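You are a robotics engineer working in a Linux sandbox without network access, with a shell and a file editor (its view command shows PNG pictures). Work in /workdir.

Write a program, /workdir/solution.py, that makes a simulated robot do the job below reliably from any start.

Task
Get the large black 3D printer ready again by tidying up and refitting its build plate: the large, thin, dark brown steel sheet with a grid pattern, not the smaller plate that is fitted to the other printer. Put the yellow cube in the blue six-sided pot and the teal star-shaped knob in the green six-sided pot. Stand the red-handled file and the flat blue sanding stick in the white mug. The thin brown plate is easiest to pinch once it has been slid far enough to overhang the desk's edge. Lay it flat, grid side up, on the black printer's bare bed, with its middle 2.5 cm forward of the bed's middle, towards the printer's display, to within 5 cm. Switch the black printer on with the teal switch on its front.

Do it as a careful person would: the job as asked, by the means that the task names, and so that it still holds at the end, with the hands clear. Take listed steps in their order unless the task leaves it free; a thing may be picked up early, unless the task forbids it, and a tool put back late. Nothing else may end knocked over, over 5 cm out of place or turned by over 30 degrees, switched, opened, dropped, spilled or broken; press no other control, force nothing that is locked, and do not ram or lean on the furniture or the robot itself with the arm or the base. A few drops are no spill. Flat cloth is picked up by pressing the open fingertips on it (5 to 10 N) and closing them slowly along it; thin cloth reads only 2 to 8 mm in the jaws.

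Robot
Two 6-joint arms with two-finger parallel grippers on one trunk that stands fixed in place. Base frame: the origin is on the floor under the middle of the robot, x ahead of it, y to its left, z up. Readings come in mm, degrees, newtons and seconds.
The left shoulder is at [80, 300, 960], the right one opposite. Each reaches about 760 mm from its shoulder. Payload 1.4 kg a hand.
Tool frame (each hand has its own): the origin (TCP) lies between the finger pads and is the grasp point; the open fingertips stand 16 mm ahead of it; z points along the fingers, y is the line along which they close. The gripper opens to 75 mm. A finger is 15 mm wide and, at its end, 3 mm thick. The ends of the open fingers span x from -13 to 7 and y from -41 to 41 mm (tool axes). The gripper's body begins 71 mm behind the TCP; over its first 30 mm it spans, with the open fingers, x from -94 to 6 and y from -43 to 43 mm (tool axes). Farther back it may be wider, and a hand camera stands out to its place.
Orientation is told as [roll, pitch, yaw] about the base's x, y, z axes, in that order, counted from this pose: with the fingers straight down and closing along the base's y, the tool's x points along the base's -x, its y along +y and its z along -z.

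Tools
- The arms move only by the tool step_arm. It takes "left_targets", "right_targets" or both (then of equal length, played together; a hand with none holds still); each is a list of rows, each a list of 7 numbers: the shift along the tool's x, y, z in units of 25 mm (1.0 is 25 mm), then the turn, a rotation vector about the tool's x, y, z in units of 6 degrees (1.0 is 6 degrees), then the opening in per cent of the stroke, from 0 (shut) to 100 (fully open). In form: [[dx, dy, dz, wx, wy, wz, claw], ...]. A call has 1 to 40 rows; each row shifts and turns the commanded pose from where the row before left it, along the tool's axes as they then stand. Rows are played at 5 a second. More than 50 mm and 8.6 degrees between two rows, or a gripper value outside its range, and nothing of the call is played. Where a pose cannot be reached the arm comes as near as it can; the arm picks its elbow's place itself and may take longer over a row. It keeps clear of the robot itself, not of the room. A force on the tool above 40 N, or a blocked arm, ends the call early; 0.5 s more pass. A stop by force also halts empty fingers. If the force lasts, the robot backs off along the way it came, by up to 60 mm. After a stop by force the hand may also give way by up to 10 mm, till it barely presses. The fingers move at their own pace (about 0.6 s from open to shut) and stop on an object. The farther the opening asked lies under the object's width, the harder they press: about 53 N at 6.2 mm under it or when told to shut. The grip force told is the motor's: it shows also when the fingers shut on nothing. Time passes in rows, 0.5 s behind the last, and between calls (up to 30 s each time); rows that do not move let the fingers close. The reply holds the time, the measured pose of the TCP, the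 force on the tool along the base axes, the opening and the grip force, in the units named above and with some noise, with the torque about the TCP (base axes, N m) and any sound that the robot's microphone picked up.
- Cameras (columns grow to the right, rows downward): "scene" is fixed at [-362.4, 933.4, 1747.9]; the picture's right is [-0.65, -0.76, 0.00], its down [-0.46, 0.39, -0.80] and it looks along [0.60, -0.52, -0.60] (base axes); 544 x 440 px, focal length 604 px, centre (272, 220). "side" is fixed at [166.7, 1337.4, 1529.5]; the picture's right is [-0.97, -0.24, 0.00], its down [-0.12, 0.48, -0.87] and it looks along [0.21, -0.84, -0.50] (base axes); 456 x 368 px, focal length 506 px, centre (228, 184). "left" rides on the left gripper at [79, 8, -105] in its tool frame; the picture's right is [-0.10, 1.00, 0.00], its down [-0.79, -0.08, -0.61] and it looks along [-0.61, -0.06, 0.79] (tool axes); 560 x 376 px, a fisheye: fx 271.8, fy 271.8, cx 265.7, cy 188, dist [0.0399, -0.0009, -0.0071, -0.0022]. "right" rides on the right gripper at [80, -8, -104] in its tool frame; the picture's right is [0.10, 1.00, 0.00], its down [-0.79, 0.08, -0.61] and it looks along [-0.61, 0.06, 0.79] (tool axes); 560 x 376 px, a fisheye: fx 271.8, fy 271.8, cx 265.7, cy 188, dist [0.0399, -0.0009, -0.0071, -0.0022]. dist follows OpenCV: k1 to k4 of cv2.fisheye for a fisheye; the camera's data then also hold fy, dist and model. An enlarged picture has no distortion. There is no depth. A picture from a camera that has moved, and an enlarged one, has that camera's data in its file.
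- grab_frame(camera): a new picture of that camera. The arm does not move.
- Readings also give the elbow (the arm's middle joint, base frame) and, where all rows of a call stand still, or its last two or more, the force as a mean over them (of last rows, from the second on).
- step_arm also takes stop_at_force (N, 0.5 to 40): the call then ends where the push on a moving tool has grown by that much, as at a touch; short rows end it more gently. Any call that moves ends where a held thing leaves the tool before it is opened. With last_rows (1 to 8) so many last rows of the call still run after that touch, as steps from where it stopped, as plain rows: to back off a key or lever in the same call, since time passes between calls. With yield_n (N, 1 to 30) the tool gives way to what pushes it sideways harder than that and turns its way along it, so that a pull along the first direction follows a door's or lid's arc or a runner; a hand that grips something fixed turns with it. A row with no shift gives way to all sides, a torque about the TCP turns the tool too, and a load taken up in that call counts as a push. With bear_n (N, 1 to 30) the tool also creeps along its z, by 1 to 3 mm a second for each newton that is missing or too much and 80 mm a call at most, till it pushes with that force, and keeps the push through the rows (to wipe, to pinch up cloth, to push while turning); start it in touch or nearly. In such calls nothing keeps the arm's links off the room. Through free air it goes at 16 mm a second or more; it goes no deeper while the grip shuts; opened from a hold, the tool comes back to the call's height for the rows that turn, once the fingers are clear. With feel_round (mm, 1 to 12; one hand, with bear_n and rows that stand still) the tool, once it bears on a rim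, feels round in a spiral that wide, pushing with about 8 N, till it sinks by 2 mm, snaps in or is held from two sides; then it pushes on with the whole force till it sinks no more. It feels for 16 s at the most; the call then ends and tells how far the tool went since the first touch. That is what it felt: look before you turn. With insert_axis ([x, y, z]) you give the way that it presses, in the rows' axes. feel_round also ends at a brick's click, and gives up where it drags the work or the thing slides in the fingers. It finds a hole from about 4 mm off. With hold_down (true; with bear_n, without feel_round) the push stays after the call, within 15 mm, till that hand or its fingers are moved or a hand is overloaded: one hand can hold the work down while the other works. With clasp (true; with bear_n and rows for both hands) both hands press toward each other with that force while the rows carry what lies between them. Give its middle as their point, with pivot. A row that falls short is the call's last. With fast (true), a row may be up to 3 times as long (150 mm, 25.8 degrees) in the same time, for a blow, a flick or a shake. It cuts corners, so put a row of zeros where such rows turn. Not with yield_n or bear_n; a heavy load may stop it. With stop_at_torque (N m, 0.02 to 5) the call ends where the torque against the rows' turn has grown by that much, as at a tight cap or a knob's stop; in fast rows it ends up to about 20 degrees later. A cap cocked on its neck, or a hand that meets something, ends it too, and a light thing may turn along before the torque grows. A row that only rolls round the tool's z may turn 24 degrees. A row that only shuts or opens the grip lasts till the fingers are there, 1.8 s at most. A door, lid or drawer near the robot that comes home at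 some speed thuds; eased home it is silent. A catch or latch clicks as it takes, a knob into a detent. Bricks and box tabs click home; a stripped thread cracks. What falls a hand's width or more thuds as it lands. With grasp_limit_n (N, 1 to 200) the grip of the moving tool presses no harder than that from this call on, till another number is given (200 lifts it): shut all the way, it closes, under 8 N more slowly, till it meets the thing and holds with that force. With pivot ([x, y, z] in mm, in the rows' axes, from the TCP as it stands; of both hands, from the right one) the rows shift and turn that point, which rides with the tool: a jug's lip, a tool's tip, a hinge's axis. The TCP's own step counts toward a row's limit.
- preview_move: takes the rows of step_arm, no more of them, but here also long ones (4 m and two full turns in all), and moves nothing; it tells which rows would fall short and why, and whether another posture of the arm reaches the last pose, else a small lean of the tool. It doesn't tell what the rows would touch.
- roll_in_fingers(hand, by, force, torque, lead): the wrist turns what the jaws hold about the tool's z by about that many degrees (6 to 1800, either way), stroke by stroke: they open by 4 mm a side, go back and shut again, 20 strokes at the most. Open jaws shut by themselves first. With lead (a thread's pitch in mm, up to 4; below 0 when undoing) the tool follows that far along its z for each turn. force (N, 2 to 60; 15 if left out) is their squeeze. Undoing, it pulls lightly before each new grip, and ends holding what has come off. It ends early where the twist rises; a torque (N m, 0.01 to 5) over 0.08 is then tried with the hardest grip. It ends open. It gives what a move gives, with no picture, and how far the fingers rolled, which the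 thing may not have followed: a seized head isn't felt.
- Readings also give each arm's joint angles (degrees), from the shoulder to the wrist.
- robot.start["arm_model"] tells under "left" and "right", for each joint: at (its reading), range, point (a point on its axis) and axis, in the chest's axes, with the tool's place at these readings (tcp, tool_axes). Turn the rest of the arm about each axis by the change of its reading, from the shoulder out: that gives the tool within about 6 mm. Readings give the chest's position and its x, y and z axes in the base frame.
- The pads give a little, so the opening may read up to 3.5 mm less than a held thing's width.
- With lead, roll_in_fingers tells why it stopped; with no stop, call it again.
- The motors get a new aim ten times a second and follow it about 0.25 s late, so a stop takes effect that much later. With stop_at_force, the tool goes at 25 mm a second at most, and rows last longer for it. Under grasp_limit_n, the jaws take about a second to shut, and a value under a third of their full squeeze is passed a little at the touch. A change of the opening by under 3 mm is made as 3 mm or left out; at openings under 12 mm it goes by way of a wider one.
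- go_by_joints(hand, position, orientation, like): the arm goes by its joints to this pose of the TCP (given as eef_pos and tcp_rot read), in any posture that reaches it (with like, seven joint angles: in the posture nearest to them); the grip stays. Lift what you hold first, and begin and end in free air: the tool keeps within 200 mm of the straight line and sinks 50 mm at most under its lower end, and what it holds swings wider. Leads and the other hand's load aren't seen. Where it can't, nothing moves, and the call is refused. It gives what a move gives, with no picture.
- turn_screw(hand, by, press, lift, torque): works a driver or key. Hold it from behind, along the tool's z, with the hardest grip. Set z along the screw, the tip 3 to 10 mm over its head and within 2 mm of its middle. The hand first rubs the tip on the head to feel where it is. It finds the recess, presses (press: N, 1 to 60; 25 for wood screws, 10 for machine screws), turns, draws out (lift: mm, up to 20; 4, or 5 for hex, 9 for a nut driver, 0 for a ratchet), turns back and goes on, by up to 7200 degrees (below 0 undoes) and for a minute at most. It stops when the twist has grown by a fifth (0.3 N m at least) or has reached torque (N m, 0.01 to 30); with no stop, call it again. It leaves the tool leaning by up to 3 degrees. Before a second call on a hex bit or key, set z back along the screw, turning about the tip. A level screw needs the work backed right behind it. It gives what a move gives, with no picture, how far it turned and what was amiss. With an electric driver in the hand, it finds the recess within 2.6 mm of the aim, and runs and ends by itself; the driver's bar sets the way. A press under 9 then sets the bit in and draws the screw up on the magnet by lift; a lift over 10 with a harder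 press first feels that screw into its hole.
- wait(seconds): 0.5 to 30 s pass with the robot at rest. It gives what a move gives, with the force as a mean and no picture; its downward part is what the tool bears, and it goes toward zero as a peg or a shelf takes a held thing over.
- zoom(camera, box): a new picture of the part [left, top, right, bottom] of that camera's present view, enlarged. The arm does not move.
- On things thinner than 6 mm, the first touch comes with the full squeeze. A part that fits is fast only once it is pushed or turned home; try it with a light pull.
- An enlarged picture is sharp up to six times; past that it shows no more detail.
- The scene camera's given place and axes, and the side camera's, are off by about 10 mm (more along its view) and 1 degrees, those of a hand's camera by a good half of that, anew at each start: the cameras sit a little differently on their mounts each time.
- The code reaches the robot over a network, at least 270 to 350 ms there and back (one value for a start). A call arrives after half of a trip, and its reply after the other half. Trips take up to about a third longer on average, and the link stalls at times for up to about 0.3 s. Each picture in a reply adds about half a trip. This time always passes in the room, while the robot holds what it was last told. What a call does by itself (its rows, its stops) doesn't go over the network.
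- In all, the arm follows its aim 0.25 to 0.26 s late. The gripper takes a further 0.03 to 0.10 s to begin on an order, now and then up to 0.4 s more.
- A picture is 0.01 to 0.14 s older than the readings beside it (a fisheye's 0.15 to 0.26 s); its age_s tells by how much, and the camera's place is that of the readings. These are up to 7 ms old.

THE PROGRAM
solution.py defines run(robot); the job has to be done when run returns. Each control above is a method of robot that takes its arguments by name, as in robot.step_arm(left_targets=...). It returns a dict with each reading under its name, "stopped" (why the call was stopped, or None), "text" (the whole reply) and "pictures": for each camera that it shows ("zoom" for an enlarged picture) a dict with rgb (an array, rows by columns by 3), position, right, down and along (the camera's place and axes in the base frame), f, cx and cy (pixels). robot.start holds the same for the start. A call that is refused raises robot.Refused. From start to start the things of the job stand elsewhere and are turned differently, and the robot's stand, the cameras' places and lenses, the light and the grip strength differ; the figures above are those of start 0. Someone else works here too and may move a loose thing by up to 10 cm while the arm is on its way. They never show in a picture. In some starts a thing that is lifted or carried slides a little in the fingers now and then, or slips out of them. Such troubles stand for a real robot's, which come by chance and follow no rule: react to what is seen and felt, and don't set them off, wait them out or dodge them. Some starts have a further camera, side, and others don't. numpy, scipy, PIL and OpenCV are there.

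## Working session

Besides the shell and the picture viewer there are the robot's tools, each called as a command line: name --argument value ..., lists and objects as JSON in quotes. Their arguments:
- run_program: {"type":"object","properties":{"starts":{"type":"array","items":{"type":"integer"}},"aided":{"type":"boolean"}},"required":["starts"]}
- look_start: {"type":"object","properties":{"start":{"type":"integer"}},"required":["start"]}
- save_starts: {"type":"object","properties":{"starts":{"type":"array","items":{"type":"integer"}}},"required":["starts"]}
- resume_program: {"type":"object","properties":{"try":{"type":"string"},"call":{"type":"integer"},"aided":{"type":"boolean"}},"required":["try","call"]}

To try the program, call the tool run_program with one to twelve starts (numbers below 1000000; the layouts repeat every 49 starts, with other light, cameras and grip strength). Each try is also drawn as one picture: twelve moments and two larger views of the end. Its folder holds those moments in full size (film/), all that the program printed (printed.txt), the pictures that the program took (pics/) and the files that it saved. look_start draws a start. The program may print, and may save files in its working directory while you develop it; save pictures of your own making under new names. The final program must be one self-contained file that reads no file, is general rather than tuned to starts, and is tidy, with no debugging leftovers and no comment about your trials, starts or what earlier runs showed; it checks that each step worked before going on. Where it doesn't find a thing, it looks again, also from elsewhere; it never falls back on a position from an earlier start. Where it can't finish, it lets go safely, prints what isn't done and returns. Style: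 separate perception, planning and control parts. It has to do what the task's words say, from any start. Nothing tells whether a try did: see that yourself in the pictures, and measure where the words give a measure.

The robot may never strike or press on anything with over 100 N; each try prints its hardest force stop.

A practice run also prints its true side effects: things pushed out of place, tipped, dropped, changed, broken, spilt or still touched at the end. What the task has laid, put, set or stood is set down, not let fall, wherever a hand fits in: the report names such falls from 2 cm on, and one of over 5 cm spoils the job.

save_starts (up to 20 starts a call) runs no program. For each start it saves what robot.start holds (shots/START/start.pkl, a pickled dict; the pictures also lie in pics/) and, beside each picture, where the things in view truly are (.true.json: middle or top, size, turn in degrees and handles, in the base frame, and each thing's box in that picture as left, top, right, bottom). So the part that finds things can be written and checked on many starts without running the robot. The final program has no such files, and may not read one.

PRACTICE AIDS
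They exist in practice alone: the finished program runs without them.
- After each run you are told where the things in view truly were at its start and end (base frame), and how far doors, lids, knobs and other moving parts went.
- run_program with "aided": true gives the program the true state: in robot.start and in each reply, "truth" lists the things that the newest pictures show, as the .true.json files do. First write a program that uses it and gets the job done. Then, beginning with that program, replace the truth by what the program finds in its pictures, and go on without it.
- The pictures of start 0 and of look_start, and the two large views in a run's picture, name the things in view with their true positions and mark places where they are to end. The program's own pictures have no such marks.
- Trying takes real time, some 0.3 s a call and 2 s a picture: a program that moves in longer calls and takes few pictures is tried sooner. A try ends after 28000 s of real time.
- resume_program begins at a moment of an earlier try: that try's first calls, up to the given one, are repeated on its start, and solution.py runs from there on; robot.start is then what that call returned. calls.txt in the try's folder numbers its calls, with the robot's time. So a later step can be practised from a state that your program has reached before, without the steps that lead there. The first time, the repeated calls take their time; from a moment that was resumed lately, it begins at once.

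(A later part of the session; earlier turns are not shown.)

```bash
cd /workdir; cat src/60_job.py; cat dev/dbg.py dev/build.py dev/off.py
```

```text
# ======================================================================================
# The job
# ======================================================================================


class Job:
    """The left hand tidies the plate and slides it over; the right lays it on the bed and works the switch."""

    TAB_OPENING = 50.0

    def __init__(self, robot):
        start, height = robot.start, robot.start["chest position"][2]
        kinematics = {side: Kinematics((60.0, y, height)) for side, y in (("left", 300.0), ("right", -300.0))}
        mounts = {side: inverse(read_pose(start, side)) @ camera_pose(start["pictures"][side]) for side in kinematics}
        self.calibration = Calibration(kinematics, mounts)
        self.scene = Scene(self.calibration)
        self.left, self.right = (Arm(robot, side, self.calibration) for side in kinematics)
        self.holding = self.held = None   # The kind of thing in the left hand, and its pose in the tool's frame.
        self.calibrated = set()

    # ----- Moving and looking -----

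    def planner(self, arm, without=(), opening=None):
        holding = self.holding if arm is self.left else None
        if opening is None:
            opening = holding.width if holding else arm.opening
        return Planner(self.calibration, arm.side, obstacles(self.scene, (holding, *without)), opening,
                       carried(holding.balls, self.held) if holding else ())

    def travel(self, arm, goal, speed=200.0):
        path = self.planner(arm).route(arm.joints, self.calibration.joints(arm.side, goal)[0])
        if path is None:
            raise Trouble(f"the {arm.side} arm has no free way")
        arm.follow(path, speed)

    def straight(self, arm, *goals, speed=80.0, offset=0.0, within=None):
        planner = self.planner(arm)
        path = [joints for leg in zip((arm.pose, *goals), goals) for joints in planner.line(*leg)]
        arm.follow(path, speed, offset)
        if within:
            arm.settle(path[-1], within)

    def lower(self, arm, goal):
        """Go down in short steps, as far as nothing holds the hand back; give the height that is left."""
        start = arm.pose
        steps = math.ceil(gap(start, goal) / 28)
        for step in range(1, steps + 1):
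            aim = between(start, goal, step / steps)
            self.straight(arm, aim)
            if arm.pose[2, 3] > aim[2, 3] + 9:
                self.straight(arm, arm.pose)
                break
        return arm.pose[2, 3] - goal[2, 3]

    def park(self, arm):
        sign = 1 if arm is self.left else -1
        self.travel(arm, pose((250.0, sign * 540.0, 1000.0), hand_axes(sign * 50, 10)))

    def look(self, arm):
        view = arm.look()
        self.scene.take(view)
        if self.holding and arm is self.left:
            kind = self.holding
            if kind.is_rod:
                self.held = find_in_hand(view, kind, view.pose @ inverse(view.mount), self.held)
            body = box_points(kind.span, (-kind.radius, kind.radius), (0, kind.height))
            view.hide([apply(view.pose @ inverse(view.mount) @ self.held, part)
                       for part in ([body] if kind.is_rod else kind.parts)])
        return view

    def views(self, arm, places):
        """Views of those places that the arm can look at; each is a list of arguments for a viewpoint."""
        for place in places:
            viewpoint = self.planner(arm).viewpoint(*place)
            if viewpoint is not None:
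                self.travel(arm, viewpoint)
                yield self.look(arm)

    def locate(self, kind):
        """Look for a thing with the left hand, first round the place where it last was; give that view."""
        asides = (27, -27) if self.holding else (0,)
        places = [((x, y, DESK), 380, 0, 0, 20, asides) for y in (330, 90, 560) for x in (450, 700)]
        if kind in self.scene.frames:
            last = apply(self.scene.frames[kind], kind.middle)
            near, pitch = (320, 10) if kind is MUG else (250, 0)
            places[:0] = [(last, near + back, pitch, turn, 17, asides) for back, turn in ((0, 0), (110, 35), (70, -45))]
        for view in self.views(self.left, places):
            if self.scene.notice(kind, [view], within=320):
                return view
        raise Trouble(f"the {kind.name} is not to be seen")

    def approach(self, arm, where, plan, seen, what):
        """Go to a plan's first pose and look again, until the thing has stayed where it was planned for.

        Gives the plan's poses, the first two of them set right by the last look.
        """
        for _ in range(4):
            frame = where()
            poses = plan(frame)
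            if poses is None:
                raise Trouble(f"the {arm.side} hand cannot get at the {what}")
            self.travel(arm, poses[0])
            if seen(self.look(arm)) and gap(frame, where()) < 25 and apart(frame, where()) < 12:
                return [where() @ inverse(frame) @ tool for tool in poses[:2]] + poses[2:]
        raise Trouble(f"the {what} is not where the {arm.side} hand expects it")

    def approach_thing(self, kind, plan):
        def seen(view):
            if self.scene.notice(kind, [view], within=160):
                return True
            self.locate(kind)
            return False

        return self.approach(self.left, lambda: self.scene.frames[kind], plan, seen, kind.name)

    def let_go(self, arm):
        """After trouble: set down what the hand still holds, open it and lift it clear."""
        kind = self.holding if arm is self.left else None
        if kind and arm.width > kind.width / 2:
            put = shifted(self.scene.frames[kind] @ inverse(self.held), 2 * UP)
            self.travel(arm, shifted(put, 50 * UP))
            self.lower(arm, put)
        elif kind:
            fallen = arm.pose @ self.held
            self.scene.frames[kind] = pose((*fallen[:2, 3], PLATE_TOP), rot(z=heading(fallen[:2, 0])))
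        if kind:
            self.holding = None
        if arm.opening == 0:
            arm.grip(arm.width + 15)
        planner = self.planner(arm)
        for clear in (shifted(backed(arm.pose, 40), 20 * UP), backed(arm.pose, 30), shifted(arm.pose, (-20, 0, 30))):
            if self.calibration.joints(arm.side, clear)[1] > 2 and planner.clearance(arm.joints) < 30:
                self.straight(arm, clear)
                break

    def attempt(self, arm, step, tries=1):
        """Try a step until it goes through; tell whether it did."""
        for _ in range(tries):
            try:
                step()
                return True
            except Trouble as trouble:
                print(f"Trouble: {trouble}.")
            try:
                self.let_go(arm)
            except Trouble as trouble:
                print(f"Trouble while letting go: {trouble}.")
        return False

    # ----- Getting to know the desk -----

    def find_printer(self):
        places = [((x, y, 790), 400, 5) for x, y in ((480, -330), (480, -220), (480, -460), (400, -330))]
        if not any(self.scene.notice(PRINTER, [view]) for view in self.views(self.right, places)):
            raise Trouble("the black printer is not to be seen")

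    def find_plate(self, arm):
        """Find the plate afresh."""
        places = [((480, y, DESK), 410, 0) for y in ((150, 280, 30) if arm is self.left else (0, -130, 130))]
        if self.scene.plate_on_desk:
            places[:0] = [(self.calibration.plate()[:3, 3], distance, 0, turn) for distance, turn in ((370, 0), (400, 30))]
        for view in self.views(arm, places):
            if view.saw_plate or self.scene.seek_plate(view):
                return view
        raise Trouble("the build plate is not to be seen on the desk")

    def calibrate(self, arm):
        """Look at the plate from several sides, with the open fingers against the desk's wood."""
        sides = ((260, 330, 0, 0, 30), (150, 300, -10, 70), (0, 300, -5, -60), (200, 300, -10, 40), (300, 280, -15, 0))
        if arm is self.right:
            sides = ((40, 330, 0, 0), (60, 300, -10, 45), (0, 300, 15, -30), (150, 300, -10, 25), (200, 330, 0, 60))
        middle, views = self.calibration.plate()[:3, 3], []
        arm.opening = FULL_OPENING
        for view in self.views(arm, [(middle + (0, y, 0), *rest) for y, *rest in sides]):
            views.append(view)
            if len(views) > 1 and arm.side not in self.calibrated and self.calibration.use_fingers(views):
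                self.calibrated.add(arm.side)
            if len(views) > 2 and arm.side in self.calibrated:
                break
        return views

    def survey(self):
        views = [self.find_plate(self.left), *self.views(self.left, [((720, 400, 790), 420, 10), ((470, 450, 770), 400, 0)])]
        views += self.calibrate(self.left)
        for view in views:
            if not view.saw_plate:
                self.calibration.place(view)
        for kind in (*HOLDERS, BLUE_POT, GREEN_POT, MUG):
            if not self.scene.notice(kind, views):
                self.attempt(self.left, lambda: self.locate(kind))
        self.scene.surveying = False

    # ----- Tidying -----

    def standing(self, kind, held):
        planner = self.planner(self.left, (kind, RODS_IN_MUG)).holding(kind.width)
        return plan_standing(planner, kind, self.scene.frames[MUG], held, bool(self.scene.stowed & {FILE, STICK}))

    def pick(self, kind):
        arm = self.left
        arm.opening = spread_for(kind)

        def plan(frame):
            planner = self.planner(arm, (kind,))
            if kind.is_rod:
                return plan_rod_grasp(planner, kind, frame, lambda held: self.standing(kind, held))
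            return plan_pinch(planner, kind, frame)

        before, grasp = self.approach_thing(kind, plan)
        self.straight(arm, before, grasp, speed=60.0, within=1.5)
        arm.grip(0)
        if not kind.width - 5 < arm.width < kind.width + 4:
            raise Trouble(f"the fingers missed the {kind.name}")
        frame = self.scene.frames[kind]
        self.held = rod_in_hand(kind, arm.pose, frame) if kind.is_rod else inverse(arm.pose) @ frame
        self.held[1, 3] = 0.0 if not kind.is_rod else self.held[1, 3]
        self.holding = kind
        self.straight(arm, shifted(grasp, 55 * UP))

    def release(self, opening):
        if self.left.width < self.holding.width / 2:
            raise Trouble(f"the {self.holding.name} has slipped out")
        self.left.grip(opening)
        self.holding = None

    def put_in_pot(self, kind):
        arm, pot = self.left, HOLDERS[kind]
        above, inside = self.approach_thing(pot, lambda frame: plan_drop(self.planner(arm, (pot,)), frame, self.held))
        self.straight(arm, above, between(above, inside, 0.3), speed=60.0, within=1.2)
        offset = arm.offset
        self.straight(arm, inside, speed=50.0, offset=offset)
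        if arm.pose[2, 3] > inside[2, 3] + 14:
            self.straight(arm, above)
            raise Trouble(f"the {kind.name} does not go into the {pot.name}")
        self.release(kind.width + 8)
        self.straight(arm, above, offset=offset)

    def stand_in_mug(self, kind):
        arm = self.left
        self.locate(MUG)
        for _ in range(3):
            held, poses = self.held, self.standing(kind, self.held)
            if poses is None:
                raise Trouble(f"the {kind.name} cannot be brought into the mug")
            self.travel(arm, poses[0], speed=170.0)
            self.look(arm)
            foot = (kind.span[1], 0, 0)
            slid = poses[1][:3, :3] @ (apply(self.held, foot) - apply(held, foot))
            if np.linalg.norm(slid) < 15:
                break
        before, over, stood, back = (shifted(tool, -slid) for tool in poses)
        self.straight(arm, over, within=2.5)
        if self.lower(arm, stood) > 45:
            self.straight(arm, over, before)
            raise Trouble(f"the {kind.name} does not go into the mug")
        self.release(48)
        self.straight(arm, back)

    def stow(self, kind):
        """Put a thing in its holder and see that it is there."""
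        holder = HOLDERS[kind]

        def move():
            if kind not in self.scene.frames or holder not in self.scene.frames:
                self.locate(holder)
                self.locate(kind)
            self.pick(kind)
            (self.stand_in_mug if kind.is_rod else self.put_in_pot)(kind)

        def check():
            self.left.opening = 0.0
            if shows_inside(self.locate(holder), kind, self.scene.frames[holder]):
                self.scene.stowed.add(kind)
            else:
                self.locate(kind)

        for _ in range(5):
            self.attempt(self.left, move)
            if not self.attempt(self.left, check, tries=2) or kind in self.scene.stowed:
                break
        return kind in self.scene.stowed

    # ----- The plate -----

    def pinch_tab(self, arm, plan):
        """Pinch the plate by the tab on its front edge; give the rest of the plan's poses."""
        def seen(view):
            if not view.saw_plate:
                self.calibration.put_plate(self.calibration.plate(), 12.0, 3.0)
                if not self.calibration.use_plate(view):
                    self.find_plate(arm)
                    return False
            return True

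        arm.opening = self.TAB_OPENING
        above, on, *rest = self.approach(arm, self.calibration.plate, plan, seen, "plate")
        self.straight(arm, above, on, speed=55.0)
        arm.grip(0)
        if abs(arm.width - TAB_DEPTH) > 4:
            raise Trouble("the fingers missed the plate's tab")
        return rest

    def hand_over(self):
        """Slide the plate over the desk's edge and towards the printer."""
        arm = self.left

        def plan(plate):
            left, right = (self.planner(hand, opening=self.TAB_OPENING) for hand in (self.left, self.right))
            return plan_handover(left, right, plate, self.scene.frames[PRINTER])

        self.park(self.right)
        self.find_plate(arm)
        midway, end, above = self.pinch_tab(arm, plan)
        grip = inverse(arm.pose) @ self.calibration.plate()
        try:
            self.straight(arm, *(shifted(tool, 2 * UP) for tool in (midway, end)), speed=90.0)
        finally:
            self.calibration.put_plate(arm.pose @ grip, 8.0, 3.0)
        arm.grip(self.TAB_OPENING)
        self.straight(arm, above)
        self.park(arm)

    def measure_printer(self):
        switch = apply(self.scene.frames[PRINTER] @ PANEL, (0, -55, 0))
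        for view in self.views(self.right, [(switch, 250, 25, turn) for turn in (0, 20, -20)]):
            if self.scene.notice(PRINTER, [view], within=120):
                return view
        raise Trouble("the printer's front is not to be seen")

    def carry_plate(self):
        arm = self.right
        self.find_plate(arm)
        if arm.side not in self.calibrated:
            self.calibrate(arm)
        arm.opening = 0.0
        self.measure_printer()
        first, *way, over, down, back = self.pinch_tab(
            arm, lambda plate: plan_carry(self.planner(arm), plate, self.scene.frames[PRINTER]))
        grip = inverse(arm.pose) @ self.calibration.plate()
        self.straight(arm, first, speed=40.0)
        self.straight(arm, shifted(first, 12 * UP), speed=40.0, within=3.0)
        load = arm.offset
        self.scene.plate_on_desk = False
        self.straight(arm, *way, speed=130.0, offset=load)
        self.straight(arm, over, speed=90.0, offset=load)
        arm.settle(self.calibration.joints(arm.side, over)[0], 4.0, 1)
        self.straight(arm, down, speed=35.0, offset=arm.offset)
        laid = inverse(self.scene.frames[PRINTER]) @ arm.pose @ grip
        self.laid = self.scene.frames[PRINTER] @ pose((*laid[:2, 3], BED_HEIGHT), rot(z=heading(laid[:2, 0])))
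        arm.grip(self.TAB_OPENING + 10)
        self.straight(arm, back)

    def seat_plate(self):
        """See where the plate lies on the bed, and push it home if it is short."""
        arm, printer = self.right, self.scene.frames[PRINTER]
        for pushes in range(3):
            arm.opening = 0.0
            tab = apply(self.laid, (TAB_X + 40, 0, 0))
            for view in self.views(arm, [(tab, 290, 25, turn, 16) for turn in (0, 25, -25)]):
                plate = plate_on_bed(view, self.laid)
                if plate is not None:
                    break
            else:
                raise Trouble("the plate is not to be seen on the bed")
            self.laid = plate
            miss = apply(inverse(printer), plate[:3, 3])[:2] - (SHEET_GOAL_X, BED_Y)
            arm.opening = self.TAB_OPENING
            poses = plan_push(self.planner(arm, (PRINTER_BED,)), plate, printer) if miss[0] < -15 and pushes < 2 else None
            if poses is None:
                break
            self.travel(arm, poses[0])
            self.straight(arm, poses[1])
            self.straight(arm, poses[2], speed=40.0)
            self.straight(arm, *poses[3:])
            self.laid = poses[2] @ inverse(poses[1]) @ shifted(plate, (-22, 0, 0))
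        if np.linalg.norm(miss) > 45:
            raise Trouble(f"the plate lies {np.linalg.norm(miss):.0f} mm from its place")

    def refit_plate(self):
        self.laid = None
        self.attempt(self.left, self.hand_over, tries=3)
        for _ in range(4):
            if self.attempt(self.right, self.carry_plate) or self.laid is not None:
                return self.attempt(self.right, self.seat_plate, tries=2)
        return False

    # ----- The switch -----

    def switch_on(self):
        arm = self.right
        arm.opening = 0.0
        for beyond in (7.0, 14.0, 22.0, 30.0, None):
            travel = switch_travel(self.measure_printer(), self.scene.frames[PRINTER])
            if travel is not None and travel > SWITCH_TRAVEL - 3.5:
                return
            if beyond is None:
                break
            off, beside, past, eased, away = self.approach(
                arm, lambda: self.scene.frames[PRINTER],
                lambda printer: plan_switch(self.planner(arm, (PRINTER_PANEL,)), printer, 0.0, beyond),
                lambda view: True, "switch")
            self.straight(arm, off, beside, speed=40.0, within=1.2)
            offset = arm.offset
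            self.straight(arm, past, speed=25.0, offset=offset)
            self.straight(arm, eased, away, speed=50.0, offset=offset)
        raise Trouble("the switch does not stay on")

    def run(self):
        """Do the steps in their order; give what is left undone."""
        for arm, rise in ((self.right, (-40, 0, 90)), (self.left, (0, 0, 70))):
            arm.opening = 0.0
            self.straight(arm, shifted(arm.pose, rise), speed=180.0)
        self.attempt(self.right, self.find_printer, tries=2)
        self.attempt(self.right, lambda: self.park(self.right))
        self.attempt(self.left, self.survey, tries=2)
        undone = [f"the {kind.name} is not in the {holder.name}" for kind, holder in HOLDERS.items() if not self.stow(kind)]
        if not self.refit_plate():
            undone.append("the plate is not in its place on the bed")
        if not self.attempt(self.right, self.switch_on, tries=2):
            undone.append("the printer is not switched on")
        for arm in (self.left, self.right):
            self.attempt(arm, lambda: self.park(arm))
        return undone


def run(robot):
    undone = Job(robot).run()
    print("Not done: " + "; ".join(undone) + "." if undone else "All done.")
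import pickle, time, traceback, functools
np.set_printoptions(precision=1,suppress=True,linewidth=220)
_OUT=open('out.txt','w');_S={'t':0.0,'n':0,'truth':{},'depth':0,'views':[]}
def _p(*a): print('%6.1f #%d'%(_S['t'],_S['n']),'  '*_S['depth'],*a,file=_OUT,flush=True)
class _Robot:
    def __init__(s,r): s.r=r;s.start=r.start;s.Refused=r.Refused;s.note(r.start)
    def note(s,rep):
        _S['t']=rep.get('time',_S['t'])
        for t in rep.get('truth',[]) or []:
            k=t['name']+(str(round(t['yaw']/8)) if 'pot' in t['name'] else '');old=_S['truth'].get(k);_S['truth'][k]=t
            f=lambda t:(t.get('centre'),t.get('yaw'),t.get('tilt'),t.get('foot_top_z'),t.get('now'))
            if old is not None and f(old)!=f(t) and any(w in k for w in ('cube','knob','file','stick','pot','mug','plate','portal','spool')): _p('   TRUTH',k,*f(t))
    def __getattr__(s,n):
        def call(**k):
            rep=getattr(s.r,n)(**k);_S['n']+=1;s.note(rep)
            if rep.get('stopped'): _p('STOP',rep['stopped'])
            return rep
        return call
def _wrap(cls,name,show=None):
    f=getattr(cls,name)
    def g(self,*a,**k):
        if show is None: _p(name,*[getattr(x,'name',getattr(x,'side','')) for x in a]);_S['depth']+=1
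        try: r=f(self,*a,**k)
        except Trouble as e:
            if show is None: _p('!',e)
            raise
        finally:
            if show is None: _S['depth']-=1
        if show: show(self,r,*a,**k)
        return r
    setattr(cls,name,g)
for _n in 'find_printer find_plate calibrate survey pick put_in_pot stand_in_mug locate hand_over carry_plate seat_plate switch_on let_go pinch_tab'.split(): _wrap(Job,_n)
def _arm(a): return (a.side[0],a.pose[:3,3],'F',np.array(a.reply[a.side+'_force']),'w',a.width)
_wrap(Job,'straight',lambda s,r,a,*g,**k:_p('st',*_arm(a),'err',(a.pose-g[-1])[:3,3],'%.1f'%np.linalg.norm(difference(a.pose,g[-1])[3:])))
_wrap(Job,'travel',lambda s,r,a,g,**k:_p('tr',*_arm(a),'err',(a.pose-g)[:3,3],'q',a.joints.round()))
_wrap(Arm,'grip',lambda s,r,*a,**k:_p('grip',a,*_arm(s)))
def _look(s,v,a):
    _p('look',len(_S['views']),'plate',v.saw_plate,s.calibration.state[40:],*(['held',s.held[:3,3],rotvec(s.held)] if s.holding else []))
    _S['views'].append((v.side,v.raw,v.joints,v.opening,v.pose,v.mount,v.saw_plate,_S['n'],dict(_S['truth']),s.holding and s.holding.name,s.held,{k.name:f for k,f in s.scene.frames.items()},s.calibration.state.copy()))
_wrap(Job,'look',_look)
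_vi=View.__init__
def _init(s,side,lens,rgb,*a): _vi(s,side,lens,rgb,*a);s.raw=rgb
View.__init__=_init
def _fn(name,show):
    f=globals()[name]
    def g(*a,**k):
        r=f(*a,**k);show(r,*a,**k);return r
    globals()[name]=g
_fn('find',lambda r,v,kind,*a:r[1]>0.3 and _p('  find',kind.name,'%.2f'%r[1],r[0][:3,3],'%.0f'%heading(r[0][:2,0])))
_fn('shows_inside',lambda r,*a:_p('  inside',r))
_fn('switch_travel',lambda r,*a:_p('  travel',r))
_fn('plate_on_bed',lambda r,v,e:_p('  on bed',e[:3,3],None if r is None else (r[:3,3],heading(r[:2,0]))))
_wrap(Calibration,'use_fingers',lambda s,r,v:_p('  fingers',r,s.state[s.SLOTS[v[0].side]][6:12]))
_run=run
def run(robot):
    try: _run(_Robot(robot))
    except Exception:
        traceback.print_exc(file=_OUT);print(traceback.format_exc()[-600:])
    finally:
        _p('end');print('time',_S['t'])
        pickle.dump(({h:robot.start['pictures'][h] for h in ('left','right')},_S['views']),open('views.pkl','wb'))
import glob,sys
def source(extra=None, upto='99'):
    s=''.join(open(f).read().rstrip('\n')+'\n\n\n' for f in sorted(glob.glob('/workdir/src/*.py')) if f.split('/')[-1][:2]<=upto)
    if extra: s+=open(extra).read()
    return s.rstrip('\n')+'\n'
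if __name__=='__main__':
    open('/workdir/solution.py','w').write(source(sys.argv[1] if len(sys.argv)>1 else None))
import sys,pickle,types; sys.path.insert(0,'/workdir/dev')
from build import source
open('/tmp/sol_mod.py','w').write(source()); sys.path.insert(0,'/tmp')
from sol_mod import *
from mont import mont
np.set_printoptions(precision=2,suppress=True,linewidth=200)
def rpose(r,h):
    a=r[h+'_tcp_rot']; return pose(r[h+'_eef_pos'],rot(z=a[2])@rot(y=a[1])@rot(x=a[0])@FINGERS_DOWN)
def cpose(p):
    U,_,V=np.linalg.svd(np.array([p['right'],p['down'],p['along']]).T); return pose(p['position'],U@V)
def setup(st):
    kin={h:Kinematics((60,y,960)) for h,y in (('left',300),('right',-300))}
    mounts={h:inverse(rpose(st,h))@cpose(st['pictures'][h]) for h in kin}
    lens={h:Lens(st['pictures'][h]) for h in kin}
    return kin,Calibration(kin,mounts),lens
```

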